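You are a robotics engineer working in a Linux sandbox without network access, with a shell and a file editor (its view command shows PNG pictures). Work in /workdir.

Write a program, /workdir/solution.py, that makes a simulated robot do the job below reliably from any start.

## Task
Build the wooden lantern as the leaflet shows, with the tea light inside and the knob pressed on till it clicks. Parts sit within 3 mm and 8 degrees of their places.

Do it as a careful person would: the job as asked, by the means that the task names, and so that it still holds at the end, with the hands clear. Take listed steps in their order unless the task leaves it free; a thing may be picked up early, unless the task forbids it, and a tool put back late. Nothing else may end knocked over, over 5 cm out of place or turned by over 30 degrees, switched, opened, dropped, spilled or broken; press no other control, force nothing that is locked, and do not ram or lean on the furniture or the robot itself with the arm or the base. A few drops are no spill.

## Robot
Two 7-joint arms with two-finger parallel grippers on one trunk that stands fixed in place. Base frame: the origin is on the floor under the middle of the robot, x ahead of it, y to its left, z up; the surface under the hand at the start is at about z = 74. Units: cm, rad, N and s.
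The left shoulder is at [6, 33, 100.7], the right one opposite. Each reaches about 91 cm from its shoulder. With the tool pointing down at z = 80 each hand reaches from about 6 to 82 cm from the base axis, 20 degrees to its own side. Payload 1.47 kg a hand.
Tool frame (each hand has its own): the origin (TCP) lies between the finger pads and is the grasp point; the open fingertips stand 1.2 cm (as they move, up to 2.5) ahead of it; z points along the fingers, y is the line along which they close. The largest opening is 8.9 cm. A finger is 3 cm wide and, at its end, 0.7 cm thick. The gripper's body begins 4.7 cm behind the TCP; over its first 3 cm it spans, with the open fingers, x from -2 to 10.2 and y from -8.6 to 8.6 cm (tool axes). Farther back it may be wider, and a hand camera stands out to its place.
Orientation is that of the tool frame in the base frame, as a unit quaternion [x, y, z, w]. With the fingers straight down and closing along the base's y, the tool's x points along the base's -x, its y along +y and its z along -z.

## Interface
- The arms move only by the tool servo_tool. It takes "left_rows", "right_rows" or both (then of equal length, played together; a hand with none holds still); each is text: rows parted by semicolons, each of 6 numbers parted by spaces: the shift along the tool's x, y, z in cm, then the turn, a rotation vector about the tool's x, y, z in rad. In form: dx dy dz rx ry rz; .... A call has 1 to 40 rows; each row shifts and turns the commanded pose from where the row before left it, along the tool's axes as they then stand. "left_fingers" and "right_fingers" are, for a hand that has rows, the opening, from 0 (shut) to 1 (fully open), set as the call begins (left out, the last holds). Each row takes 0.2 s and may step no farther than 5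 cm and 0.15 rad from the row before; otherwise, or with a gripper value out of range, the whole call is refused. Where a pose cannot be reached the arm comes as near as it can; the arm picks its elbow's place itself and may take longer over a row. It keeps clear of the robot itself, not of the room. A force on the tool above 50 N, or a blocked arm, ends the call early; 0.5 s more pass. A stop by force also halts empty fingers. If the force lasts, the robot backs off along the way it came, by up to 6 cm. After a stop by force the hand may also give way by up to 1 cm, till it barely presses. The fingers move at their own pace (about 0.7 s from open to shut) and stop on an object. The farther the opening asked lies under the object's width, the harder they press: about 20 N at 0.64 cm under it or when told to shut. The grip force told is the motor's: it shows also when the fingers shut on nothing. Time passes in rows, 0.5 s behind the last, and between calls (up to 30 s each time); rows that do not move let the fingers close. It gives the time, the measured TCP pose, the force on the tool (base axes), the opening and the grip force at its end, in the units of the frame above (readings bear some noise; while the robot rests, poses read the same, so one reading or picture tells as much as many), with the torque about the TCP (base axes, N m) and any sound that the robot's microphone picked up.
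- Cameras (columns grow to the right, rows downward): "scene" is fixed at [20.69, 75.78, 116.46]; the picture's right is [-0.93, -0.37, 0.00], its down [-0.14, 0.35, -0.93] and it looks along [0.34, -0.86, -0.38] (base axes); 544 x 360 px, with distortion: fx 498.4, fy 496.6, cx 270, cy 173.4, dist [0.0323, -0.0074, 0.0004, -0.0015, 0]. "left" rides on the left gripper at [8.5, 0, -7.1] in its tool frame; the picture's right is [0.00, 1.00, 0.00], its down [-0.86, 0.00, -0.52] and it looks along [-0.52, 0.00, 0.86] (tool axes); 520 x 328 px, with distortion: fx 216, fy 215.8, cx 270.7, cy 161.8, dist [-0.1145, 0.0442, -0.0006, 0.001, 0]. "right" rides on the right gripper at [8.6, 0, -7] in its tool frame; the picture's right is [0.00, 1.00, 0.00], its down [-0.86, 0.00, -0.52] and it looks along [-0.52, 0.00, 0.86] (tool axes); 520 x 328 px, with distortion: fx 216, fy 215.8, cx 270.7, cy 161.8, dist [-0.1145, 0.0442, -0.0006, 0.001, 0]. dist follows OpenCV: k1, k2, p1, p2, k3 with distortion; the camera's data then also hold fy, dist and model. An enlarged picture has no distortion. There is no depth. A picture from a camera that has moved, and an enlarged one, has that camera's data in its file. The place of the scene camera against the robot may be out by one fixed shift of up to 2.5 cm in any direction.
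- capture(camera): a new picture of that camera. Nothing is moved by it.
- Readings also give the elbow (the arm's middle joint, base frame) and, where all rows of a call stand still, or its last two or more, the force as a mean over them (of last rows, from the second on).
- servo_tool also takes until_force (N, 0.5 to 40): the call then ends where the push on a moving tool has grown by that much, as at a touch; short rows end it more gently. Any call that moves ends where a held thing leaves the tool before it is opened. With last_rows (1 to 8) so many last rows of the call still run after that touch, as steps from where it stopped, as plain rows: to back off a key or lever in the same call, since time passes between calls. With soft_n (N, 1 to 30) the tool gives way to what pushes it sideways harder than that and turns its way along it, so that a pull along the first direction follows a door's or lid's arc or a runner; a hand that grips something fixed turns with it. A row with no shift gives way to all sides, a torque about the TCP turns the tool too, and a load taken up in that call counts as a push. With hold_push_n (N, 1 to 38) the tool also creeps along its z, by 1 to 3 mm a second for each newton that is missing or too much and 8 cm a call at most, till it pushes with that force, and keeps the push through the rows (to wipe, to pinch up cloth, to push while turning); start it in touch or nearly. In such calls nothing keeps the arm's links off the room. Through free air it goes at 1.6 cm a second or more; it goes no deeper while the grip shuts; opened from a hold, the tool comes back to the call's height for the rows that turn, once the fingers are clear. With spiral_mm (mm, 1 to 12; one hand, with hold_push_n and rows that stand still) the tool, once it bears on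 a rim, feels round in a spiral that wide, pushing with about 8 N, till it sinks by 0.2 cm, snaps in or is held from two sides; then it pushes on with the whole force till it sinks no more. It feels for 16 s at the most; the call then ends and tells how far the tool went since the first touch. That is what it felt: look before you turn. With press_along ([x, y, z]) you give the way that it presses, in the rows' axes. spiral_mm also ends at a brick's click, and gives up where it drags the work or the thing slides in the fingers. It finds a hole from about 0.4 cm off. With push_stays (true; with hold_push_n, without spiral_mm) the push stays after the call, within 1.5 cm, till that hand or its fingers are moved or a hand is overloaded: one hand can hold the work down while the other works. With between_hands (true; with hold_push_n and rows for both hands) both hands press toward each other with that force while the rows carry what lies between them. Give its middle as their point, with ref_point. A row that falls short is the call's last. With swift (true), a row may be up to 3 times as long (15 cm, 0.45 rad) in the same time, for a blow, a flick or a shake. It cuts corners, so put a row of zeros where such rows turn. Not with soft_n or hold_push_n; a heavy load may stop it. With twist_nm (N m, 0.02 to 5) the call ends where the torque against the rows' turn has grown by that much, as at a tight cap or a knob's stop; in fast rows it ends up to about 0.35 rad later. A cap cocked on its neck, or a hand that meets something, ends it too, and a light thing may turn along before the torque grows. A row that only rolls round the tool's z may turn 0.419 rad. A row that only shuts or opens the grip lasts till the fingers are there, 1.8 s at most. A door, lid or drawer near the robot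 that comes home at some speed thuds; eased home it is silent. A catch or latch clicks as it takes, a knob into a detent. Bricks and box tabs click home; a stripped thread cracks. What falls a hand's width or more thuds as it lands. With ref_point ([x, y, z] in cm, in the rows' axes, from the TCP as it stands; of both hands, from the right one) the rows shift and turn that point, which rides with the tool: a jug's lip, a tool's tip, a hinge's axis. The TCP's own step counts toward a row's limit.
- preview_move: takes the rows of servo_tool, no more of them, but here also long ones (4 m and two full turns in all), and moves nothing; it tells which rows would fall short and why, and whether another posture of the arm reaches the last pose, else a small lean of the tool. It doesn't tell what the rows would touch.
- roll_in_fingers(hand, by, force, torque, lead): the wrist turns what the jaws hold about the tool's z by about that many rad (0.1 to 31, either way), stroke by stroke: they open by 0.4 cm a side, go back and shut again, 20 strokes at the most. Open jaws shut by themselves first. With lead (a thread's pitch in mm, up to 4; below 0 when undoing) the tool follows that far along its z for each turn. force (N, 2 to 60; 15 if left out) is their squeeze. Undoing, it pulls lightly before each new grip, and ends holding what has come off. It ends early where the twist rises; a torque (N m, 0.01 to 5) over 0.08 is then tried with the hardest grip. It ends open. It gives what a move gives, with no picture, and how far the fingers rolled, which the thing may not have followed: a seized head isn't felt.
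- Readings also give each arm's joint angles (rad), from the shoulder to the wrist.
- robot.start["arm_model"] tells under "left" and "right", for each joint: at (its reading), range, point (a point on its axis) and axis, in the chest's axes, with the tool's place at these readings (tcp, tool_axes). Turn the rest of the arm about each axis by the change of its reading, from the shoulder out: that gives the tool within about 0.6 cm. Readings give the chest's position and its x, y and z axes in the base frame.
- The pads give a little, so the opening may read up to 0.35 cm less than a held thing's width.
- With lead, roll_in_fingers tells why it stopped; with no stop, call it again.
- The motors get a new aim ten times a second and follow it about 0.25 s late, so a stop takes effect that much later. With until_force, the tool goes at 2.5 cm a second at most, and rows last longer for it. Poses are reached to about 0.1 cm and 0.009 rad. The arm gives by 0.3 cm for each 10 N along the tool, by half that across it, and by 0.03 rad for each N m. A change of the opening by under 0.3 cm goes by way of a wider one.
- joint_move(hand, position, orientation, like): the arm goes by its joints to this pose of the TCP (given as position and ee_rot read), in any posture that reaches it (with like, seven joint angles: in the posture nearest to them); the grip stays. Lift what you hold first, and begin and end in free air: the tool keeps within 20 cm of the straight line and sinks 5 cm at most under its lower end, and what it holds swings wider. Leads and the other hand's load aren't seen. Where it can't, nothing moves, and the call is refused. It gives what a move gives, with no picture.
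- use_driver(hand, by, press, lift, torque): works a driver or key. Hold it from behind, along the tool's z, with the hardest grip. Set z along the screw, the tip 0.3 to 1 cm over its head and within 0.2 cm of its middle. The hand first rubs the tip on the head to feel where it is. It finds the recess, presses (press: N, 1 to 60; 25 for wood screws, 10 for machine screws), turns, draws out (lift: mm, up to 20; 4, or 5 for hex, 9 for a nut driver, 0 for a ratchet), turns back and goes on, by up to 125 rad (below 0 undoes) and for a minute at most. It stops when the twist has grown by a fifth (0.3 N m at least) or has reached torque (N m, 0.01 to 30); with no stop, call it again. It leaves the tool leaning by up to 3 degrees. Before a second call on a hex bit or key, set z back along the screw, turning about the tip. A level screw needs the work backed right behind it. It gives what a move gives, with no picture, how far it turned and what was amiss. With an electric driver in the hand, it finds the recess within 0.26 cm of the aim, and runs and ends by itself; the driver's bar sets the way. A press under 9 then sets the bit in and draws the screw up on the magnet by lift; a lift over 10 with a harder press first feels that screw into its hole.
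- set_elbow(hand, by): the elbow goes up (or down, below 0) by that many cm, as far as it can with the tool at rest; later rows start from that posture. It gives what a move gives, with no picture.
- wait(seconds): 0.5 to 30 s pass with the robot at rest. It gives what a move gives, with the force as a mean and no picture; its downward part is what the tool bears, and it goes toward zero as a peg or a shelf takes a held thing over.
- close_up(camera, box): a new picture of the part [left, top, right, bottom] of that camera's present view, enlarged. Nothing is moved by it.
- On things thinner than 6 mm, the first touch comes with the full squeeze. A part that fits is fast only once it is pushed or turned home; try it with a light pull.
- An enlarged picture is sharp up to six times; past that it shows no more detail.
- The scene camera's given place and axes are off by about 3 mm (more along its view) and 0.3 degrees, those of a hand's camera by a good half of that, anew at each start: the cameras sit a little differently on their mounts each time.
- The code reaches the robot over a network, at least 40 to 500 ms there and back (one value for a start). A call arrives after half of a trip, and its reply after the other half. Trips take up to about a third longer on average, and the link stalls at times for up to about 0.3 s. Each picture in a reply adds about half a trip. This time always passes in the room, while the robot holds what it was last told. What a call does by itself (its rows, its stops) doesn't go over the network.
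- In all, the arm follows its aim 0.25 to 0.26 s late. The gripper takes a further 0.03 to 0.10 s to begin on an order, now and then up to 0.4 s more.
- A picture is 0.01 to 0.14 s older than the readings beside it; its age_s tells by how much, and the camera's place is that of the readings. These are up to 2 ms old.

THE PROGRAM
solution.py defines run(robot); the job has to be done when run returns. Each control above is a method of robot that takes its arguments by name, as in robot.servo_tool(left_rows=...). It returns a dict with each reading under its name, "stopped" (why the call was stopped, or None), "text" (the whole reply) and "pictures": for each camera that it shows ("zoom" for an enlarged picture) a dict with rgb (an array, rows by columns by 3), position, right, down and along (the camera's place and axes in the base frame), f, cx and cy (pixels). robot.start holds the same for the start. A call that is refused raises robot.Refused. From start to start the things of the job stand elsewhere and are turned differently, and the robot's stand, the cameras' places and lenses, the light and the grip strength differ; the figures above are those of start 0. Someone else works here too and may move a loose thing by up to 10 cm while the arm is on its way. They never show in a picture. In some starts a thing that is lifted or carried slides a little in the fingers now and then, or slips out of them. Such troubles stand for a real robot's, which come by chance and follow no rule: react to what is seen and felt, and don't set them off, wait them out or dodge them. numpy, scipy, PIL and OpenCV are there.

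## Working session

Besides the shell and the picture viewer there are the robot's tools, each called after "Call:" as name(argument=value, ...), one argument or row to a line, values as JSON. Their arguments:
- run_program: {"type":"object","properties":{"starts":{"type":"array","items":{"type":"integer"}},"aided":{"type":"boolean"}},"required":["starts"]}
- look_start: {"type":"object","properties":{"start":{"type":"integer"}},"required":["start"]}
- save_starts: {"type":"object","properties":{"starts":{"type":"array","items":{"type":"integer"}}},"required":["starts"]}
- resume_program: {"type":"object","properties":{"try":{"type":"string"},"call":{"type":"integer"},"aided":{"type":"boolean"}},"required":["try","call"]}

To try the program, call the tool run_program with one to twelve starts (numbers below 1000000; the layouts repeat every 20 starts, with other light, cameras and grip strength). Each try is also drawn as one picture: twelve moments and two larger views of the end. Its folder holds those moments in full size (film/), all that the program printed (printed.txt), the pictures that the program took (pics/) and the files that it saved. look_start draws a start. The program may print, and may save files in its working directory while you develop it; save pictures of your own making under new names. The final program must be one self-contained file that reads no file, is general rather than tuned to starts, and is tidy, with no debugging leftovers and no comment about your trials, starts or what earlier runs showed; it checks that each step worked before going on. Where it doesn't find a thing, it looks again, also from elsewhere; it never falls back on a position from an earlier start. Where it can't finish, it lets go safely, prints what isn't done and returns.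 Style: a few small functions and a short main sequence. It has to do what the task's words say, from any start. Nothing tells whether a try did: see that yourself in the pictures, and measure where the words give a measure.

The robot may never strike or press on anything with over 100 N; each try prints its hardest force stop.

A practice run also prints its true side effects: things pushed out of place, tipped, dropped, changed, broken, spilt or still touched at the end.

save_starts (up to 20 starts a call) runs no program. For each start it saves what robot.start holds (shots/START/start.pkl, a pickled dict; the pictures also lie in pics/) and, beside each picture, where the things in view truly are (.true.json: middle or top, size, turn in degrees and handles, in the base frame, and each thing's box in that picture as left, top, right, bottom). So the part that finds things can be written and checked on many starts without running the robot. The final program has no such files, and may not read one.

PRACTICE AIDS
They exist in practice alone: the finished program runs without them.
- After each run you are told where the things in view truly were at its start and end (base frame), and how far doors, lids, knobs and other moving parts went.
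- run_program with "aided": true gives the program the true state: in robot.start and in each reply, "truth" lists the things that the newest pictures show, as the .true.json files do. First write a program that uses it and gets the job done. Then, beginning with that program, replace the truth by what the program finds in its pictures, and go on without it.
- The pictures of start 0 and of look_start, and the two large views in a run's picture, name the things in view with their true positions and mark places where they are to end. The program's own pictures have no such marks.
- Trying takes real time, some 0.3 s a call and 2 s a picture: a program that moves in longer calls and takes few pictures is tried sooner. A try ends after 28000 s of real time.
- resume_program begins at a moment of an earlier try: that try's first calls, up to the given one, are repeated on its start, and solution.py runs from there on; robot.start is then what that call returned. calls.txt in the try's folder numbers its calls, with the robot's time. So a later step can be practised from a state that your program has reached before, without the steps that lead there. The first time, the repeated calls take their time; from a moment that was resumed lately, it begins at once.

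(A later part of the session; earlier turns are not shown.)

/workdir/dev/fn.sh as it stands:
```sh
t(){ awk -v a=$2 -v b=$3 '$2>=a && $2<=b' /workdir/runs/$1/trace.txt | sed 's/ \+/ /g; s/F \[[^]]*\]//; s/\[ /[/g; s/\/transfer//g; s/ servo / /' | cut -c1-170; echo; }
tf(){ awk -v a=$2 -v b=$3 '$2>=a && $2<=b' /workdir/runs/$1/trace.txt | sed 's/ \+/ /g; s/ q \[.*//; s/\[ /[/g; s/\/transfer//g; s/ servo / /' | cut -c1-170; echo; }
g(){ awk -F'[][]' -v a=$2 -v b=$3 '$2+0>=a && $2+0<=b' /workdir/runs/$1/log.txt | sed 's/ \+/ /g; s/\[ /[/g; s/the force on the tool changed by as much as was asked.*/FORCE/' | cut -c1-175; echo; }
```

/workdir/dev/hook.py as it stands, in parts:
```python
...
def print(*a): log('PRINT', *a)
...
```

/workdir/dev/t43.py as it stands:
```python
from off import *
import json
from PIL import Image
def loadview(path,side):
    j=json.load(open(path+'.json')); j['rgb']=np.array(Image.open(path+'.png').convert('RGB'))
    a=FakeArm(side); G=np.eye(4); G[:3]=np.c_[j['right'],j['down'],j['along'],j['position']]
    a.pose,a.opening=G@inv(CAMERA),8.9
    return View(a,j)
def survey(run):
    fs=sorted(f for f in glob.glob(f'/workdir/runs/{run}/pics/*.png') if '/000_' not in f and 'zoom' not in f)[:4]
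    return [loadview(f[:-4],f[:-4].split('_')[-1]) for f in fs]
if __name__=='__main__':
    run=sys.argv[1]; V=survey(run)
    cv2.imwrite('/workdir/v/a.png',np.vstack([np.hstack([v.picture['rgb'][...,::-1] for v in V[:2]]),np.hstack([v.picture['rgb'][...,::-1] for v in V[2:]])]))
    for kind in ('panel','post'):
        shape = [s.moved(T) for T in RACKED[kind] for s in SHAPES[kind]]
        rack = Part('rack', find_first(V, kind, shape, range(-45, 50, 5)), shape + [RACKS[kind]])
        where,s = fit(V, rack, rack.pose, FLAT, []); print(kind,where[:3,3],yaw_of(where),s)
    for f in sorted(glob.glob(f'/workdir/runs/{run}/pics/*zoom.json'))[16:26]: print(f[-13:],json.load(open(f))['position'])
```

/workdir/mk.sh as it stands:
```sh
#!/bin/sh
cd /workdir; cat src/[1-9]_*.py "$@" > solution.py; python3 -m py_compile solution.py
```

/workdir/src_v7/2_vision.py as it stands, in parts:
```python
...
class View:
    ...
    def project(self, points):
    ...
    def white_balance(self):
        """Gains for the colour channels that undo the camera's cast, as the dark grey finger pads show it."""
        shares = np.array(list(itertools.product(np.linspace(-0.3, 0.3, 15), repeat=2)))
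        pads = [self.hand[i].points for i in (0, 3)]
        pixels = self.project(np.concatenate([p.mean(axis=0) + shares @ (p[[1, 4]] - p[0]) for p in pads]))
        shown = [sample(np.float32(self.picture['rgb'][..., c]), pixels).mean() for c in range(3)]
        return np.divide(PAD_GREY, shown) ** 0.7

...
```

Call:
save_starts(
  starts=[220,221,222,223,224,225,226,227,228,229,230,231,232,233,234,235,236,237,238,239],
)

```text
shots/220: start.pkl, pics/000_scene.true.json, pics/000_right.true.json, pics/000_left.true.json
shots/221: start.pkl, pics/000_scene.true.json, pics/000_right.true.json, pics/000_left.true.json
shots/222: start.pkl, pics/000_scene.true.json, pics/000_right.true.json, pics/000_left.true.json
shots/223: start.pkl, pics/000_scene.true.json, pics/000_right.true.json, pics/000_left.true.json
shots/224: start.pkl, pics/000_scene.true.json, pics/000_right.true.json, pics/000_left.true.json
shots/225: start.pkl, pics/000_scene.true.json, pics/000_right.true.json, pics/000_left.true.json
shots/226: start.pkl, pics/000_scene.true.json, pics/000_right.true.json, pics/000_left.true.json
shots/227: start.pkl, pics/000_scene.true.json, pics/000_right.true.json, pics/000_left.true.json
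shots/228: start.pkl, pics/000_scene.true.json, pics/000_right.true.json, pics/000_left.true.json
shots/229: start.pkl, pics/000_scene.true.json, pics/000_right.true.json, pics/000_left.true.json
shots/230: start.pkl, pics/000_scene.true.json, pics/000_right.true.json, pics/000_left.true.json
shots/231: start.pkl, pics/000_scene.true.json, pics/000_right.true.json, pics/000_left.true.json
shots/232: start.pkl, pics/000_scene.true.json, pics/000_right.true.json, pics/000_left.true.json
shots/233: start.pkl, pics/000_scene.true.json, pics/000_right.true.json, pics/000_left.true.json
shots/234: start.pkl, pics/000_scene.true.json, pics/000_right.true.json, pics/000_left.true.json
shots/235: start.pkl, pics/000_scene.true.json, pics/000_right.true.json, pics/000_left.true.json
shots/236: start.pkl, pics/000_scene.true.json, pics/000_right.true.json, pics/000_left.true.json
shots/237: start.pkl, pics/000_scene.true.json, pics/000_right.true.json, pics/000_left.true.json
shots/238: start.pkl, pics/000_scene.true.json, pics/000_right.true.json, pics/000_left.true.json
shots/239: start.pkl, pics/000_scene.true.json, pics/000_right.true.json, pics/000_left.true.json
```

Call:
save_starts(
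  starts=[240,241,242,243,244,245,246,247,248,249,250,251,252,253,254,255,256,257,258,259],
)

```text
shots/240: start.pkl, pics/000_scene.true.json, pics/000_right.true.json, pics/000_left.true.json
shots/241: start.pkl, pics/000_scene.true.json, pics/000_right.true.json, pics/000_left.true.json
shots/242: start.pkl, pics/000_scene.true.json, pics/000_right.true.json, pics/000_left.true.json
shots/243: start.pkl, pics/000_scene.true.json, pics/000_right.true.json, pics/000_left.true.json
shots/244: start.pkl, pics/000_scene.true.json, pics/000_right.true.json, pics/000_left.true.json
shots/245: start.pkl, pics/000_scene.true.json, pics/000_right.true.json, pics/000_left.true.json
shots/246: start.pkl, pics/000_scene.true.json, pics/000_right.true.json, pics/000_left.true.json
shots/247: start.pkl, pics/000_scene.true.json, pics/000_right.true.json, pics/000_left.true.json
shots/248: start.pkl, pics/000_scene.true.json, pics/000_right.true.json, pics/000_left.true.json
shots/249: start.pkl, pics/000_scene.true.json, pics/000_right.true.json, pics/000_left.true.json
shots/250: start.pkl, pics/000_scene.true.json, pics/000_right.true.json, pics/000_left.true.json
shots/251: start.pkl, pics/000_scene.true.json, pics/000_right.true.json, pics/000_left.true.json
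shots/252: start.pkl, pics/000_scene.true.json, pics/000_right.true.json, pics/000_left.true.json
shots/253: start.pkl, pics/000_scene.true.json, pics/000_right.true.json, pics/000_left.true.json
shots/254: start.pkl, pics/000_scene.true.json, pics/000_right.true.json, pics/000_left.true.json
shots/255: start.pkl, pics/000_scene.true.json, pics/000_right.true.json, pics/000_left.true.json
shots/256: start.pkl, pics/000_scene.true.json, pics/000_right.true.json, pics/000_left.true.json
shots/257: start.pkl, pics/000_scene.true.json, pics/000_right.true.json, pics/000_left.true.json
shots/258: start.pkl, pics/000_scene.true.json, pics/000_right.true.json, pics/000_left.true.json
shots/259: start.pkl, pics/000_scene.true.json, pics/000_right.true.json, pics/000_left.true.json
```

Call:
save_starts(
  starts=[260,261,262,263,264,265,266,267,268,269,270,271,272,273,274,275,276,277,278,279],
)

```text
shots/260: start.pkl, pics/000_scene.true.json, pics/000_right.true.json, pics/000_left.true.json
shots/261: start.pkl, pics/000_scene.true.json, pics/000_right.true.json, pics/000_left.true.json
shots/262: start.pkl, pics/000_scene.true.json, pics/000_right.true.json, pics/000_left.true.json
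shots/263: start.pkl, pics/000_scene.true.json, pics/000_right.true.json, pics/000_left.true.json
shots/264: start.pkl, pics/000_scene.true.json, pics/000_right.true.json, pics/000_left.true.json
shots/265: start.pkl, pics/000_scene.true.json, pics/000_right.true.json, pics/000_left.true.json
shots/266: start.pkl, pics/000_scene.true.json, pics/000_right.true.json, pics/000_left.true.json
shots/267: start.pkl, pics/000_scene.true.json, pics/000_right.true.json, pics/000_left.true.json
shots/268: start.pkl, pics/000_scene.true.json, pics/000_right.true.json, pics/000_left.true.json
shots/269: start.pkl, pics/000_scene.true.json, pics/000_right.true.json, pics/000_left.true.json
shots/270: start.pkl, pics/000_scene.true.json, pics/000_right.true.json, pics/000_left.true.json
shots/271: start.pkl, pics/000_scene.true.json, pics/000_right.true.json, pics/000_left.true.json
shots/272: start.pkl, pics/000_scene.true.json, pics/000_right.true.json, pics/000_left.true.json
shots/273: start.pkl, pics/000_scene.true.json, pics/000_right.true.json, pics/000_left.true.json
shots/274: start.pkl, pics/000_scene.true.json, pics/000_right.true.json, pics/000_left.true.json
shots/275: start.pkl, pics/000_scene.true.json, pics/000_right.true.json, pics/000_left.true.json
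shots/276: start.pkl, pics/000_scene.true.json, pics/000_right.true.json, pics/000_left.true.json
shots/277: start.pkl, pics/000_scene.true.json, pics/000_right.true.json, pics/000_left.true.json
shots/278: start.pkl, pics/000_scene.true.json, pics/000_right.true.json, pics/000_left.true.json
shots/279: start.pkl, pics/000_scene.true.json, pics/000_right.true.json, pics/000_left.true.json
```

```bash
cd /workdir/dev; cat > t50.py <<'E'
from t43 import *
import os
rows=[]
def feats(path,side):
    v=loadview(path,side); g=v.white_balance(); im=v.picture['rgb'].astype(np.float32)
    y=im.mean(axis=2); hp=y-cv2.GaussianBlur(y,(0,0),1.0)
    pad=np.zeros(y.shape,np.uint8)
    for i in (0,3): cv2.fillConvexPoly(pad,cv2.convexHull(np.int32(v.project(v.hand[i].points))),1)
    core=cv2.erode(pad,np.ones((11,11)))>0; rim=(cv2.dilate(pad,np.ones((9,9)))>0)&~core; rim[260:]=0
    gr=np.hypot(cv2.Sobel(y,5,1,0),cv2.Sobel(y,5,0,1))/8; con=cv2.dilate(y,np.ones((9,9)))-cv2.erode(y,np.ones((9,9)))
    sharp=np.percentile((cv2.dilate(gr,np.ones((5,5)))/(con+1))[rim&(con>50)],50)
    return [np.log(g[1]/g[0]),np.log(g[1]/g[2]),np.log(np.median(y)),1.48*np.median(abs(hp[core])),sharp,(im.max(axis=2)>252).mean(),v.f]
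for n in range(200,280):
    for s in('left','right'): rows.append((n,s[0],feats(f'/workdir/shots/{n}/pics/000_{s}',s)))
old=[]
for d in glob.glob('/workdir/runs/02[2-9]*'):
    for s in('left','right'):
        if os.path.exists(f'{d}/pics/000_{s}.png'): old.append(feats(f'{d}/pics/000_{s}',s))
A=np.array([r[2] for r in rows]); O=np.array(old)
for k,name in enumerate('red blue bright noise sharp clip f'.split()):
    o=np.argsort(A[:,k]); f=lambda i:f'{rows[i][0]}{rows[i][1]}:{A[i,k]:.2f}'
    print(name,'tried',O[:,k].min().round(2),O[:,k].max().round(2),'| low',*map(f,o[:4]),'| high',*map(f,o[::-1][:4]))
E
python3 t50.py
```

```text
red tried -0.08 0.14 | low 255l:-0.10 233r:-0.08 278r:-0.07 254l:-0.07 | high 248l:0.10 253r:0.08 228r:0.05 247l:0.04
blue tried -0.08 0.07 | low 248l:-0.10 276l:-0.05 230l:-0.05 228r:-0.04 | high 278r:0.05 255l:0.05 233r:0.05 274r:0.05
bright tried 4.43 5.05 | low 250l:4.38 230l:4.49 257l:4.53 246l:4.55 | high 201l:5.11 248l:5.02 271l:4.99 240l:4.98
noise tried 0.77 1.09 | low 252r:0.74 241l:0.74 276l:0.77 233r:0.77 | high 206r:1.18 254l:1.10 203r:1.09 273l:1.07
sharp tried 0.28 0.43 | low 255l:0.26 241l:0.28 201l:0.28 238r:0.29 | high 222l:0.43 203r:0.43 221r:0.42 259r:0.42
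clip tried 0.0 0.0 | low 200l:0.00 200r:0.00 202r:0.00 202l:0.00 | high 248l:0.04 201l:0.01 206r:0.00 273l:0.00
f tried 216.0 216.0 | low 200l:216.00 200r:216.00 201l:216.00 201r:216.00 | high 279r:216.00 279l:216.00 278r:216.00 278l:216.00
```

```bash
cd /workdir; ./mk.sh dev/hook.py
```

```text
(no output)
```

Call:
run_program(
  starts=[248,255,250,201,206,233,278,253,241,230],
  aided=false,
)

```text
start 248: the program ran to its end; ended at 1191 s after 593 calls; force stops 0; side effects: none; picture: runs/034_start248/film.png
truly, at the start (base frame, cm): battery tea light middle [65.8, -16.7, 76.8], turned 56.0 degrees; lantern post middle [47.5, 13.0, 81.3], turned -90.0 degrees; lantern post middle [52.5, 13.0, 81.3], turned -90.0 degrees; lantern post middle [57.5, 13.0, 81.3], turned -90.0 degrees; lantern post middle [62.5, 13.0, 81.3], turned -90.0 degrees; lantern panel middle [49.0, 1.0, 80.1], turned -90.0 degrees; lantern panel middle [53.0, 1.0, 80.1], turned -90.0 degrees; lantern panel middle [57.0, 1.0, 80.1], turned -90.0 degrees; lantern panel middle [61.0, 1.0, 80.1], turned -90.0 degrees; lantern frame middle [38.0, -19.1, 75.5], turned -85.0 degrees; lantern roof middle [52.9, -51.4, 78.0], turned 158.0 degrees; lantern knob middle [77.6, -51.0, 75.3], turned 36.0 degrees; lantern base middle [55.0, -16.5, 75.8], turned -90.0 degrees; lantern project board middle [51.0, -16.5, 75.1], turned -90.0 degrees
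truly, at the end (base frame, cm): battery tea light middle [55.0, -16.4, 78.0], turned 57.0 degrees; lantern post middle [59.2, -20.6, 81.9], turned -90.0 degrees; lantern post middle [59.1, -12.1, 81.9], turned -89.0 degrees; lantern post middle [50.8, -20.6, 81.9], turned -179.0 degrees; lantern post middle [50.7, -12.2, 81.9], turned -90.0 degrees; lantern panel middle [59.2, -16.4, 81.9], turned -90.0 degrees; lantern panel middle [54.9, -20.6, 81.9], turned 180.0 degrees; lantern panel middle [54.9, -12.2, 81.9], turned -180.0 degrees; lantern panel middle [50.7, -16.4, 81.9], turned -89.0 degrees; lantern frame middle [55.0, -16.3, 87.8], turned -180.0 degrees; lantern roof middle [55.0, -16.3, 90.7], turned 90.0 degrees; lantern knob middle [55.0, -16.3, 94.1], turned 68.0 degrees

start 255: the program ran to its end; ended at 913 s after 475 calls; force stops 0; side effects: none; picture: runs/034_start255/film.png
truly, at the start (base frame, cm): battery tea light middle [52.6, 0.5, 76.8], turned -3.0 degrees; lantern post middle [57.5, 28.0, 81.3], turned -90.0 degrees; lantern post middle [62.5, 28.0, 81.3], turned -90.0 degrees; lantern post middle [67.5, 28.0, 81.3], turned -90.0 degrees; lantern post middle [72.5, 28.0, 81.3], turned -90.0 degrees; lantern panel middle [59.0, 16.0, 80.1], turned -90.0 degrees; lantern panel middle [63.0, 16.0, 80.1], turned -90.0 degrees; lantern panel middle [67.0, 16.0, 80.1], turned -90.0 degrees; lantern panel middle [71.0, 16.0, 80.1], turned -90.0 degrees; lantern frame middle [68.5, -17.5, 75.5], turned -86.0 degrees; lantern roof middle [51.0, -27.0, 78.0], turned 55.0 degrees; lantern knob middle [73.9, -41.4, 75.3], turned -12.0 degrees; lantern project board middle [61.0, -1.5, 75.1], turned -90.0 degrees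; lantern base middle [65.0, -1.5, 75.8], turned -90.0 degrees
truly, at the end (base frame, cm): battery tea light middle [64.9, -1.6, 78.0], turned -27.0 degrees; lantern post middle [69.2, -5.8, 81.9], turned -90.0 degrees; lantern post middle [69.2, 2.6, 81.9], turned -90.0 degrees; lantern post middle [60.8, -5.8, 81.9], turned -90.0 degrees; lantern post middle [60.8, 2.6, 81.9], turned -90.0 degrees; lantern panel middle [69.2, -1.6, 81.9], turned -90.0 degrees; lantern panel middle [65.0, -5.8, 81.9], turned 1.0 degrees; lantern panel middle [65.0, 2.6, 81.9], turned 1.0 degrees; lantern panel middle [60.8, -1.7, 81.9], turned -90.0 degrees; lantern frame middle [65.0, -1.6, 87.8], turned -90.0 degrees; lantern roof middle [65.0, -1.6, 90.7], turned 90.0 degrees; lantern knob middle [65.0, -1.6, 94.1], turned -123.0 degrees

start 250: the program ran to its end; ended at 868 s after 512 calls; force stops 0; side effects: none; picture: runs/034_start250/film.png
truly, at the start (base frame, cm): battery tea light middle [49.9, -9.1, 76.8], turned 12.0 degrees; lantern post middle [57.5, 33.0, 81.3], turned -90.0 degrees; lantern post middle [62.5, 33.0, 81.3], turned -90.0 degrees; lantern post middle [67.5, 33.0, 81.3], turned -90.0 degrees; lantern post middle [72.5, 33.0, 81.3], turned -90.0 degrees; lantern panel middle [59.0, 21.0, 80.1], turned -90.0 degrees; lantern panel middle [63.0, 21.0, 80.1], turned -90.0 degrees; lantern panel middle [67.0, 21.0, 80.1], turned -90.0 degrees; lantern panel middle [71.0, 21.0, 80.1], turned -90.0 degrees; lantern frame middle [68.5, -12.5, 75.5], turned -86.0 degrees; lantern roof middle [53.3, -30.2, 78.0], turned -53.0 degrees; lantern knob middle [75.7, 0.5, 76.2], turned -128.0 degrees; lantern project board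 middle [61.0, 3.5, 75.1], turned -90.0 degrees; lantern base middle [65.0, 3.5, 75.8], turned -90.0 degrees
truly, at the end (base frame, cm): battery tea light middle [64.9, 3.5, 78.0], turned 43.0 degrees; lantern post middle [69.2, -0.7, 81.9], turned -89.0 degrees; lantern post middle [69.0, 7.7, 81.9], turned -89.0 degrees; lantern post middle [60.8, -0.9, 81.9], turned -89.0 degrees; lantern post middle [60.6, 7.6, 81.9], turned -89.0 degrees; lantern panel middle [69.1, 3.5, 81.9], turned 90.0 degrees; lantern panel middle [65.0, -0.8, 81.9], turned -178.0 degrees; lantern panel middle [64.9, 7.6, 81.9], turned 1.0 degrees; lantern panel middle [60.7, 3.3, 81.9], turned -89.0 degrees; lantern frame middle [64.9, 3.4, 87.8], turned -179.0 degrees; lantern roof middle [64.9, 3.4, 90.7], turned -89.0 degrees; lantern knob middle [64.9, 3.4, 94.1], turned -136.0 degrees

start 201: the program ran to its end; ended at 733 s after 420 calls; force stops 0; side effects: none; picture: runs/034_start201/film.png
truly, at the start (base frame, cm): battery tea light middle [40.6, 16.4, 76.8], turned 54.0 degrees; lantern post middle [47.5, 28.0, 81.3], turned -90.0 degrees; lantern post middle [52.5, 28.0, 81.3], turned -90.0 degrees; lantern post middle [57.5, 28.0, 81.3], turned -90.0 degrees; lantern post middle [62.5, 28.0, 81.3], turned -90.0 degrees; lantern panel middle [49.0, 16.0, 80.1], turned -90.0 degrees; lantern panel middle [53.0, 16.0, 80.1], turned -90.0 degrees; lantern panel middle [57.0, 16.0, 80.1], turned -90.0 degrees; lantern panel middle [61.0, 16.0, 80.1], turned -90.0 degrees; lantern frame middle [58.5, -17.5, 75.5], turned -86.0 degrees; lantern roof middle [45.8, -38.4, 77.9], turned -63.0 degrees; lantern knob middle [38.1, -23.1, 76.2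], turned -88.0 degrees; lantern base middle [55.0, -1.5, 75.8], turned -90.0 degrees; lantern project board middle [51.0, -1.5, 75.1], turned -90.0 degrees; lantern leaflet middle [84.1, 1.5, 87.3], turned -102.0 degrees
truly, at the end (base frame, cm): battery tea light middle [55.0, -1.6, 78.0], turned 162.0 degrees; lantern post middle [59.3, -5.9, 81.9], turned -90.0 degrees; lantern post middle [59.3, 2.6, 81.9], turned -90.0 degrees; lantern post middle [50.9, -5.9, 81.9], turned -90.0 degrees; lantern post middle [50.9, 2.6, 81.9], turned -88.0 degrees; lantern panel middle [59.3, -1.7, 81.9], turned -90.0 degrees; lantern panel middle [55.1, -5.9, 81.9], turned 0.0 degrees; lantern panel middle [55.2, 2.6, 81.9], turned 0.0 degrees; lantern panel middle [50.9, -1.7, 81.9], turned -91.0 degrees; lantern frame middle [55.1, -1.6, 87.8], turned -90.0 degrees; lantern roof middle [55.1, -1.7, 90.7], turned 0.0 degrees; lantern knob middle [55.1, -1.7, 94.1], turned -63.0 degrees

start 206: the program ran to its end; ended at 1241 s after 577 calls; force stops 0; side effects: none; picture: runs/034_start206/film.png
truly, at the start (base frame, cm): battery tea light middle [55.4, 2.3, 76.8], turned -167.0 degrees; lantern post middle [57.5, 23.0, 81.3], turned -90.0 degrees; lantern post middle [62.5, 23.0, 81.3], turned -90.0 degrees; lantern post middle [67.5, 23.0, 81.3], turned -90.0 degrees; lantern post middle [72.5, 23.0, 81.3], turned -90.0 degrees; lantern panel middle [59.0, 11.0, 80.1], turned -90.0 degrees; lantern panel middle [63.0, 11.0, 80.1], turned -90.0 degrees; lantern panel middle [67.0, 11.0, 80.1], turned -90.0 degrees; lantern panel middle [71.0, 11.0, 80.1], turned -90.0 degrees; lantern frame middle [66.7, -20.8, 75.5], turned -75.0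 degrees; lantern roof middle [60.3, -42.2, 78.0], turned -147.0 degrees; lantern knob middle [51.1, -27.5, 76.2], turned 18.0 degrees; lantern project board middle [61.0, -6.5, 75.1], turned -90.0 degrees; lantern base middle [65.0, -6.5, 75.8], turned -90.0 degrees
truly, at the end (base frame, cm): battery tea light middle [65.0, -6.6, 78.0], turned -57.0 degrees; lantern post middle [69.1, -10.8, 81.9], turned -90.0 degrees; lantern post middle [69.1, -2.4, 81.9], turned -90.0 degrees; lantern post middle [68.2, -24.7, 77.0], turned 16.0 degrees; lantern post middle [60.7, -10.8, 81.9], turned -90.0 degrees; lantern panel middle [59.0, 11.0, 80.1], turned -90.0 degrees; lantern panel middle [63.0, 11.0, 80.1], turned -90.0 degrees; lantern panel middle [67.0, 11.0, 80.1], turned -90.0 degrees; lantern panel middle [71.0, 11.0, 80.1], turned -90.0 degrees; lantern frame middle [66.7, -20.8, 75.5], turned -75.0 degrees; lantern roof middle [60.3, -42.2, 78.0], turned -147.0 degrees; lantern knob middle [51.1, -27.5, 76.2], turned 18.0 degrees

start 233: the program ran to its end; ended at 763 s after 428 calls; force stops 0; side effects: none; picture: runs/034_start233/film.png
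truly, at the start (base frame, cm): battery tea light middle [36.1, -12.2, 76.8], turned -112.0 degrees; lantern post middle [42.5, 23.0, 81.3], turned -90.0 degrees; lantern post middle [47.5, 23.0, 81.3], turned -90.0 degrees; lantern post middle [52.5, 23.0, 81.3], turned -90.0 degrees; lantern post middle [57.5, 23.0, 81.3], turned -90.0 degrees; lantern panel middle [44.0, 11.0, 80.1], turned -90.0 degrees; lantern panel middle [48.0, 11.0, 80.1], turned -90.0 degrees; lantern panel middle [52.0, 11.0, 80.1], turned -90.0 degrees; lantern panel middle [56.0, 11.0, 80.1], turned -90.0 degrees; lantern frame middle [55.4, -20.8, 75.5], turned 74.0 degrees; lantern roof middle [47.4, -39.2, 78.0], turned 53.0 degrees; lantern knob middle [32.9, -23.2, 76.2], turned 53.0 degrees; lantern base middle [50.0, -6.5, 75.8], turned -90.0 degrees; lantern project board middle [46.0, -6.5, 75.1], turned -90.0 degrees; lantern leaflet middle [77.0, 0.5, 87.3], turned -85.0 degrees
truly, at the end (base frame, cm): battery tea light middle [50.0, -6.5, 78.0], turned -110.0 degrees; lantern post middle [54.3, -10.6, 81.9], turned -89.0 degrees; lantern post middle [54.1, -2.2, 81.9], turned -89.0 degrees; lantern post middle [45.8, -10.7, 81.9], turned -179.0 degrees; lantern post middle [45.7, -2.3, 81.9], turned -89.0 degrees; lantern panel middle [54.2, -6.4, 81.9], turned -88.0 degrees; lantern panel middle [50.1, -10.7, 81.9], turned 1.0 degrees; lantern panel middle [49.9, -2.3, 81.9], turned 1.0 degrees; lantern panel middle [45.8, -6.6, 81.9], turned -89.0 degrees; lantern frame middle [50.0, -6.5, 87.8], turned 91.0 degrees; lantern roof middle [50.0, -6.5, 90.7], turned 91.0 degrees; lantern knob middle [50.0, -6.5, 94.1], turned 56.0 degrees

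start 278: the program ran to its end; ended at 855 s after 450 calls; force stops 0; side effects: none; picture: runs/034_start278/film.png
truly, at the start (base frame, cm): battery tea light middle [40.7, -17.8, 76.8], turned -89.0 degrees; lantern post middle [47.5, 23.0, 81.3], turned -90.0 degrees; lantern post middle [52.5, 23.0, 81.3], turned -90.0 degrees; lantern post middle [57.5, 23.0, 81.3], turned -90.0 degrees; lantern post middle [62.5, 23.0, 81.3], turned -90.0 degrees; lantern panel middle [49.0, 11.0, 80.1], turned -90.0 degrees; lantern panel middle [53.0, 11.0, 80.1], turned -90.0 degrees; lantern panel middle [57.0, 11.0, 80.1], turned -90.0 degrees; lantern panel middle [61.0, 11.0, 80.1], turned -90.0 degrees; lantern frame middle [58.5, -22.5, 75.5], turned -86.0 degrees; lantern roof middle [46.2, -36.8, 78.0], turned 80.0 degrees; lantern knob middle [55.9, -39.2, 76.2], turned -98.0 degrees; lantern base middle [55.0, -6.5, 75.8], turned -90.0 degrees; lantern project board middle [51.0, -6.5, 75.1], turned -90.0 degrees
truly, at the end (base frame, cm): battery tea light middle [54.7, -6.6, 78.0], turned -88.0 degrees; lantern post middle [59.0, -10.7, 81.9], turned -90.0 degrees; lantern post middle [59.0, -2.3, 81.9], turned -89.0 degrees; lantern post middle [50.6, -10.8, 81.9], turned -89.0 degrees; lantern post middle [50.6, -2.4, 81.9], turned -90.0 degrees; lantern panel middle [58.9, -6.5, 81.9], turned -90.0 degrees; lantern panel middle [54.8, -10.8, 81.9], turned 1.0 degrees; lantern panel middle [54.7, -2.4, 81.9], turned 0.0 degrees; lantern panel middle [50.6, -6.6, 81.9], turned -89.0 degrees; lantern frame middle [54.8, -6.5, 87.8], turned -90.0 degrees; lantern roof middle [54.9, -6.5, 90.7], turned 91.0 degrees; lantern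 knob middle [54.9, -6.5, 94.1], turned -77.0 degrees

start 253: the program ran to its end; ended at 784 s after 448 calls; force stops 0; side effects: none; picture: runs/034_start253/film.png
truly, at the start (base frame, cm): battery tea light middle [36.1, -12.2, 76.8], turned -112.0 degrees; lantern post middle [42.5, 23.0, 81.3], turned -90.0 degrees; lantern post middle [47.5, 23.0, 81.3], turned -90.0 degrees; lantern post middle [52.5, 23.0, 81.3], turned -90.0 degrees; lantern post middle [57.5, 23.0, 81.3], turned -90.0 degrees; lantern panel middle [44.0, 11.0, 80.1], turned -90.0 degrees; lantern panel middle [48.0, 11.0, 80.1], turned -90.0 degrees; lantern panel middle [52.0, 11.0, 80.1], turned -90.0 degrees; lantern panel middle [56.0, 11.0, 80.1], turned -90.0 degrees; lantern frame middle [55.4, -20.8, 75.5], turned 74.0 degrees; lantern roof middle [47.4, -39.2, 78.0], turned 53.0 degrees; lantern knob middle [32.9, -23.2, 76.2], turned 53.0 degrees; lantern base middle [50.0, -6.5, 75.8], turned -90.0 degrees; lantern project board middle [46.0, -6.5, 75.1], turned -90.0 degrees; lantern leaflet middle [77.0, 0.5, 87.3], turned -85.0 degrees
truly, at the end (base frame, cm): battery tea light middle [49.6, -6.7, 78.0], turned -112.0 degrees; lantern post middle [53.8, -10.8, 81.9], turned -90.0 degrees; lantern post middle [53.8, -2.4, 81.9], turned -90.0 degrees; lantern post middle [45.4, -10.8, 81.9], turned 180.0 degrees; lantern post middle [45.4, -2.4, 81.9], turned -92.0 degrees; lantern panel middle [53.8, -6.6, 81.9], turned -90.0 degrees; lantern panel middle [49.6, -10.8, 81.9], turned 0.0 degrees; lantern panel middle [49.7, -2.4, 81.9], turned 0.0 degrees; lantern panel middle [45.3, -6.7, 81.9], turned -90.0 degrees; lantern frame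 middle [49.6, -6.6, 87.8], turned 90.0 degrees; lantern roof middle [49.7, -6.5, 90.7], turned 90.0 degrees; lantern knob middle [49.7, -6.5, 94.1], turned 73.0 degrees

start 241: the program ran to its end; ended at 825 s after 405 calls; force stops 0; side effects: none; picture: runs/034_start241/film.png
truly, at the start (base frame, cm): battery tea light middle [40.6, 16.4, 76.8], turned 54.0 degrees; lantern post middle [47.5, 28.0, 81.3], turned -90.0 degrees; lantern post middle [52.5, 28.0, 81.3], turned -90.0 degrees; lantern post middle [57.5, 28.0, 81.3], turned -90.0 degrees; lantern post middle [62.5, 28.0, 81.3], turned -90.0 degrees; lantern panel middle [49.0, 16.0, 80.1], turned -90.0 degrees; lantern panel middle [53.0, 16.0, 80.1], turned -90.0 degrees; lantern panel middle [57.0, 16.0, 80.1], turned -90.0 degrees; lantern panel middle [61.0, 16.0, 80.1], turned -90.0 degrees; lantern frame middle [58.5, -17.5, 75.5], turned -86.0 degrees; lantern roof middle [45.8, -38.4, 77.9], turned -63.0 degrees; lantern knob middle [38.1, -23.1, 76.2], turned -88.0 degrees; lantern base middle [55.0, -1.5, 75.8], turned -90.0 degrees; lantern project board middle [51.0, -1.5, 75.1], turned -90.0 degrees
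truly, at the end (base frame, cm): battery tea light middle [54.9, -1.9, 78.0], turned 167.0 degrees; lantern post middle [59.0, -6.1, 81.9], turned -90.0 degrees; lantern post middle [59.1, 2.4, 81.9], turned -89.0 degrees; lantern post middle [50.6, -6.0, 81.9], turned -90.0 degrees; lantern post middle [50.7, 2.4, 81.9], turned -90.0 degrees; lantern panel middle [59.1, -1.9, 81.9], turned -90.0 degrees; lantern panel middle [54.8, -6.1, 81.9], turned 0.0 degrees; lantern panel middle [54.8, 2.3, 81.9], turned 0.0 degrees; lantern panel middle [50.7, -1.9, 81.9], turned -90.0 degrees; lantern frame middle [54.9, -1.8, 87.8], turned -90.0 degrees; lantern roof middle [54.9, -1.7, 90.7], turned 0.0 degrees; lantern knob middle [54.9, -1.7, 94.1], turned -58.0 degrees

start 230: the program ran to its end; ended at 995 s after 556 calls; force stops 0; side effects: none; picture: runs/034_start230/film.png
truly, at the start (base frame, cm): battery tea light middle [49.9, -9.1, 76.8], turned 12.0 degrees; lantern post middle [57.5, 33.0, 81.3], turned -90.0 degrees; lantern post middle [62.5, 33.0, 81.3], turned -90.0 degrees; lantern post middle [67.5, 33.0, 81.3], turned -90.0 degrees; lantern post middle [72.5, 33.0, 81.3], turned -90.0 degrees; lantern panel middle [59.0, 21.0, 80.1], turned -90.0 degrees; lantern panel middle [63.0, 21.0, 80.1], turned -90.0 degrees; lantern panel middle [67.0, 21.0, 80.1], turned -90.0 degrees; lantern panel middle [71.0, 21.0, 80.1], turned -90.0 degrees; lantern frame middle [68.5, -12.5, 75.5], turned -86.0 degrees; lantern roof middle [53.3, -30.2, 78.0], turned -53.0 degrees; lantern knob middle [75.7, 0.5, 76.2], turned -128.0 degrees; lantern base middle [65.0, 3.5, 75.8], turned -90.0 degrees; lantern project board middle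 [61.0, 3.5, 75.1], turned -90.0 degrees
truly, at the end (base frame, cm): battery tea light middle [64.8, 3.4, 78.0], turned 36.0 degrees; lantern post middle [69.1, -0.8, 81.9], turned -90.0 degrees; lantern post middle [69.1, 7.6, 81.9], turned -90.0 degrees; lantern post middle [60.7, -0.8, 81.9], turned -90.0 degrees; lantern post middle [60.7, 7.6, 81.9], turned -90.0 degrees; lantern panel middle [69.1, 3.4, 81.9], turned -90.0 degrees; lantern panel middle [64.9, -0.8, 81.9], turned -180.0 degrees; lantern panel middle [64.9, 7.7, 81.9], turned 0.0 degrees; lantern panel middle [60.7, 3.4, 81.9], turned -90.0 degrees; lantern frame middle [64.9, 3.4, 87.8], turned 90.0 degrees; lantern roof middle [65.0, 3.4, 90.7], turned -90.0 degrees; lantern knob middle [65.0, 3.4, 94.1], turned -95.0 degrees
```

```bash
cd /workdir; . dev/fn.sh; grep -h "PRINT\|identify \|SOUND\|examine post.*s=0.[0-6]" runs/034_start206/log.txt | sed 's/ \+/ /g' | cut -c1-165 | head -70; for r in 248 255 250 201 233 278 253 241 230; do echo == $r; grep -h "PRINT" runs/034_start$r/log.txt | cut -c1-120; done
```

```text
[366] SOUND thud 203 cross/travel/enter
[369] PRINT Trying again: the post slipped out of the fingers
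[380] fit#33 call 209 examine post l s=0.18 d=[-0.04 -0.57 0.37] [12.3 4. -0.3] at [62.31 -2.15 87.12] tilt 13 
[396] fit#34 call 219 identify post l s=0.74 d=[-0.54 -3.85 1.39] [-59.5 77.5 68.2] at [60.55 -3.62 77.59] tilt 90 of 9 first 0.28
[396] identify post near [62.35 -1.59 86.76] s=0.74 at [60.55 -3.62 77.59] z [ 0.14 0.99 -0. ] cpu 5
[461] SOUND thud 245 cross/travel/set_down
[463] PRINT Trying again: the post slipped out of the fingers
[469] fit#39 call 251 examine post r s=0.07 d=[1.31 0.59 0.54] [10.4 16.6 2.9] at [ 71.42 -28.93 80.27] tilt 72 
[484] fit#40 call 260 identify post r s=0.23 d=[-10.82 20.46 -2.43] [-9.5 2.4 31.2] at [ 70.11 -28.65 75.52] tilt 10 of 24 first 0.14
[484] identify post near [ 70.11 -29.52 79.73] s=0.15 at [ 79.4 -48.86 78.4 ] z [0.15 0.61 0.78] cpu 9
[532] fit#41 call 283 identify post r s=0.32 d=[-0.16 -0.34 1.44] [-155.4 -59.9 14.3] at [ 69.71 -28.1 75.98] tilt 164 of 21 first 0.30
[532] identify post near [ 70. -27.8 74. ] s=0.31 at [ 69.35 -26.08 79.98] z [-0.16 0.53 0.83] cpu 8
[564] fit#42 call 293 identify post r s=0.27 d=[5.91 0.78 0.89] [ 18.3 -63.5 2.2] at [ 87.83 -49.85 79.86] tilt 66 of 21 first 0.20
[564] identify post near [ 78.8 -51.4 74. ] s=0.25 at [ 89.82 -49.1 77.06] z [-0.75 -0.32 0.59] cpu 8
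[602] fit#43 call 304 identify post r s=0.22 d=[ 6.42 4.07 -2.55] [-98.4 -56.9 125.4] at [ 88.66 -49.06 76.12] tilt 84 of 21 first 0.05
[602] identify post near [ 90.8 -48.2 74. ] s=0.15 at [ 82.78 -51.93 78.08] z [-0.65 -0.47 0.59] cpu 9
[641] fit#44 call 317 identify post r s=0.33 d=[-0.42 -2.87 0.05] [-46.7 53.9 -16. ] at [ 80.77 -61.7 78.4 ] tilt 71 of 24 first 0.10
[641] identify post near [ 77.6 -64.2 74. ] s=0.12 at [ 86.11 -56.2 78.49] z [ 0.64 -0.43 -0.64] cpu 9
[641] PRINT Putting off: the post is not to be found
[744] fit#55 call 373 examine post r s=0.02 d=[1.02 0.5 0.18] [-0.6 13.7 0.9] at [ 71.12 -29.02 79.92] tilt 83 
[759] fit#56 call 382 identify post r s=0.27 d=[-11.8 21.77 -1.11] [100.2 114. -21. ] at [ 69.83 -27.55 78.1 ] tilt 149 of 24 first 0.11
[759] identify post near [ 70.11 -29.52 79.73] s=0.16 at [ 79.45 -48.71 78.84] z [0.15 0.57 0.8 ] cpu 8
[805] fit#57 call 405 identify post r s=0.46 d=[-11.35 21.62 -6.25] [ 31.3 -12.9 133.9] at [ 69.2 -27.27 74.95] tilt 26 of 24 first 0.08
[805] identify post near [ 70.4 -28.2 74. ] s=0.46 at [ 69.2 -27.27 74.95] z [ 0.32 -0.31 0.9 ] cpu 8
[824] PRINT Putting off: the post is not to be found
[824] fit#58 call 410 examine post r s=0.42 d=[-0.82 1.34 -0.27] [12.7 9.1 -3. ] at [ 68.38 -25.93 74.68] tilt 42 
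[832] fit#59 call 414 examine post r s=0.06 d=[1.26 0.49 0.37] [ 9.7 17. 3. ] at [ 71.37 -29.03 80.1 ] tilt 73 
[847] fit#60 call 423 identify post r s=0.27 d=[-0.4 0.42 0.12] [ 3.3 6.8 -2.5] at [ 69.88 -27.82 77.25] tilt 8 of 21 first 0.27
[847] identify post near [ 70.11 -29.52 79.73] s=0.16 at [ 79.51 -48.9 78.36] z [-0.14 -0.6 -0.79] cpu 8
[895] fit#61 call 446 identify post r s=0.30 d=[-0.11 0.68 1.93] [ 99.7 -136.4 18.7] at [ 69.88 -27.23 78.63] tilt 164 of 21 first 0.23
[895] identify post near [ 70. -27.8 74. ] s=0.25 at [ 69.66 -27.27 78.07] z [-0.14 0.5 0.86] cpu 7
[895] PRINT Putting off: the post is not to be found
[914] fit#62 call 451 examine post r s=0.06 d=[1.26 0.47 0.53] [ 9.9 18.1 1.6] at [ 71.36 -29.05 80.27] tilt 72 
[929] fit#63 call 460 identify post r s=0.30 d=[-10.07 20.66 -0.05] [ -2.8 18.1 -85.4] at [ 70.07 -28.17 77.85] tilt 17 of 24 first 0.11
[929] identify post near [ 70.11 -29.52 79.73] s=0.17 at [ 79.01 -48.72 78.14] z [0.03 0.66 0.75] cpu 8
[977] fit#64 call 483 identify post r s=0.29 d=[-0.26 -0.11 -1.98] [150.8 -56.7 18. ] at [ 70.04 -28.13 77.6 ] tilt 158 of 18 first 0.14
[977] identify post near [ 70. -27.8 74. ] s=0.28 at [ 69.3 -25.97 79.99] z [-0.15 0.51 0.84] cpu 6
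[1006] fit#65 call 493 identify post r s=0.29 d=[ 8.99 9.12 -4.04] [-114.9 26.8 -80.4] at [ 89.92 -48.98 75.72] tilt 103 of 24 first 0.13
[1006] identify post near [ 79.2 -51. 74. ] s=0.28 at [ 89.03 -49.19 77.88] z [-0.73 -0.33 0.6 ] cpu 9
[1046] fit#66 call 504 identify post r s=0.20 d=[ 4.56 2.8 -1.59] [-30.8 48.6 -31.1] at [ 86.34 -50.08 76.75] tilt 57 of 24 first 0.06
[1046] identify post near [ 90.8 -47.8 74. ] s=0.14 at [ 84.05 -55.13 78.55] z [ 0.98 -0.07 -0.18] cpu 9
[1086] fit#67 call 517 identify post r s=0.28 d=[-10.01 -22.39 -3.94] [-58.2 77.8 -58.9] at [ 69.27 -72.51 75.34] tilt 91 of 24 first 0.13
[1086] identify post near [ 77.6 -64.2 74. ] s=0.25 at [ 81.1 -60.88 79.54] z [ 0.21 -0.73 -0.65] cpu 10
[1086] PRINT Putting off: the post is not to be found
[1103] fit#68 call 522 examine post r s=0.07 d=[1.23 0.51 0.29] [12.5 18.3 1.9] at [ 71.34 -29.01 80.02] tilt 70 
[1118] fit#69 call 531 identify post r s=0.29 d=[-10.39 21.01 -1.85] [ 23. -5.2 113.9] at [ 69.92 -28.08 76.42] tilt 20 of 24 first 0.08
[1118] identify post near [ 70.11 -29.52 79.73] s=0.22 at [ 79.76 -47.78 78.4 ] z [0.19 0.76 0.62] cpu 9
[1166] fit#70 call 554 identify post r s=0.30 d=[ 0.15 -0.27 -1.4 ] [22.4 6.4 72.1] at [ 70.13 -28.33 77.82] tilt 22 of 21 first 0.13
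[1166] identify post near [ 70.4 -28.2 74. ] s=0.26 at [ 69.4 -26.13 79.93] z [-0.14 0.52 0.84] cpu 8
[1192] fit#71 call 563 identify post r s=0.25 d=[-0.49 0.12 2.52] [-2.7 3.6 4.2] at [ 69.29 -27.13 77.11] tilt 4 of 15 first 0.18
[1192] identify post near [ 70.8 -11. 74. ] s=0.20 at [ 69.49 -26.54 78.15] z [-0.06 0.71 0.7 ] cpu 7
[1217] fit#72 call 572 identify post r s=0.45 d=[ 0.98 -3.4 -1.81] [-95.2 -74.5 -28.5] at [49.48 0.91 94.16] tilt 119 of 21 first 0.08
[1217] identify post near [61.2 -2.2 74. ] s=0.43 at [49.34 0.86 94.04] z [ 0.22 -0.85 0.48] cpu 10
[1238] PRINT Putting off: the post is not to be found
[1238] fit#73 call 576 examine post r s=0.01 d=[ 0.41 -0.11 0.06] [3.6 2.8 1.2] at [49.75 0.75 94.1 ] tilt 66 
[1238] PRINT Not done: the post could not be put in. Not in place: panel, panel, panel, panel, post, roof, frame, knob
== 248
[609] PRINT Trying again: the panel slipped out of the fingers
[955] PRINT Trying again: the roof slipped out of the fingers
[1025] PRINT Trying again: the roof slipped out of the fingers
[1183] PRINT The lantern is built.
== 255
[712] PRINT Putting off: the knob is hard to take where it lies
[906] PRINT The lantern is built.
== 250
[172] PRINT Trying again: the tea light slipped out of the fingers
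[862] PRINT The lantern is built.
== 201
[726] PRINT The lantern is built.
== 233
[756] PRINT The lantern is built.
== 278
[848] PRINT The lantern is built.
== 253
[777] PRINT The lantern is built.
== 241
[817] PRINT The lantern is built.
== 230
[191] PRINT Trying again: the tea light slipped out of the fingers
[786] PRINT Trying again: the frame is not where it was
[987] PRINT The lantern is built.
```

```bash
cd /workdir; cat dev/show.py
```

```text
# usage: show.py out run:fit[:view] ...
from off import *
ims=[]
for a in sys.argv[2:]:
    a=a.split(':'); r=rec(a[0],int(a[1]))
    for v in r['views'] if len(a)<3 else [r['views'][int(a[2])]]:
        im=draw(v,r['part'].solids(r['where']),r['others']); ims.append(cv2.resize(im,(520,328),interpolation=cv2.INTER_AREA))
while len(ims)%2: ims.append(ims[0]*0)
cv2.imwrite('/workdir/v/'+sys.argv[1]+'.png',np.vstack([np.hstack(ims[i:i+2]) for i in range(0,len(ims),2)]))
```

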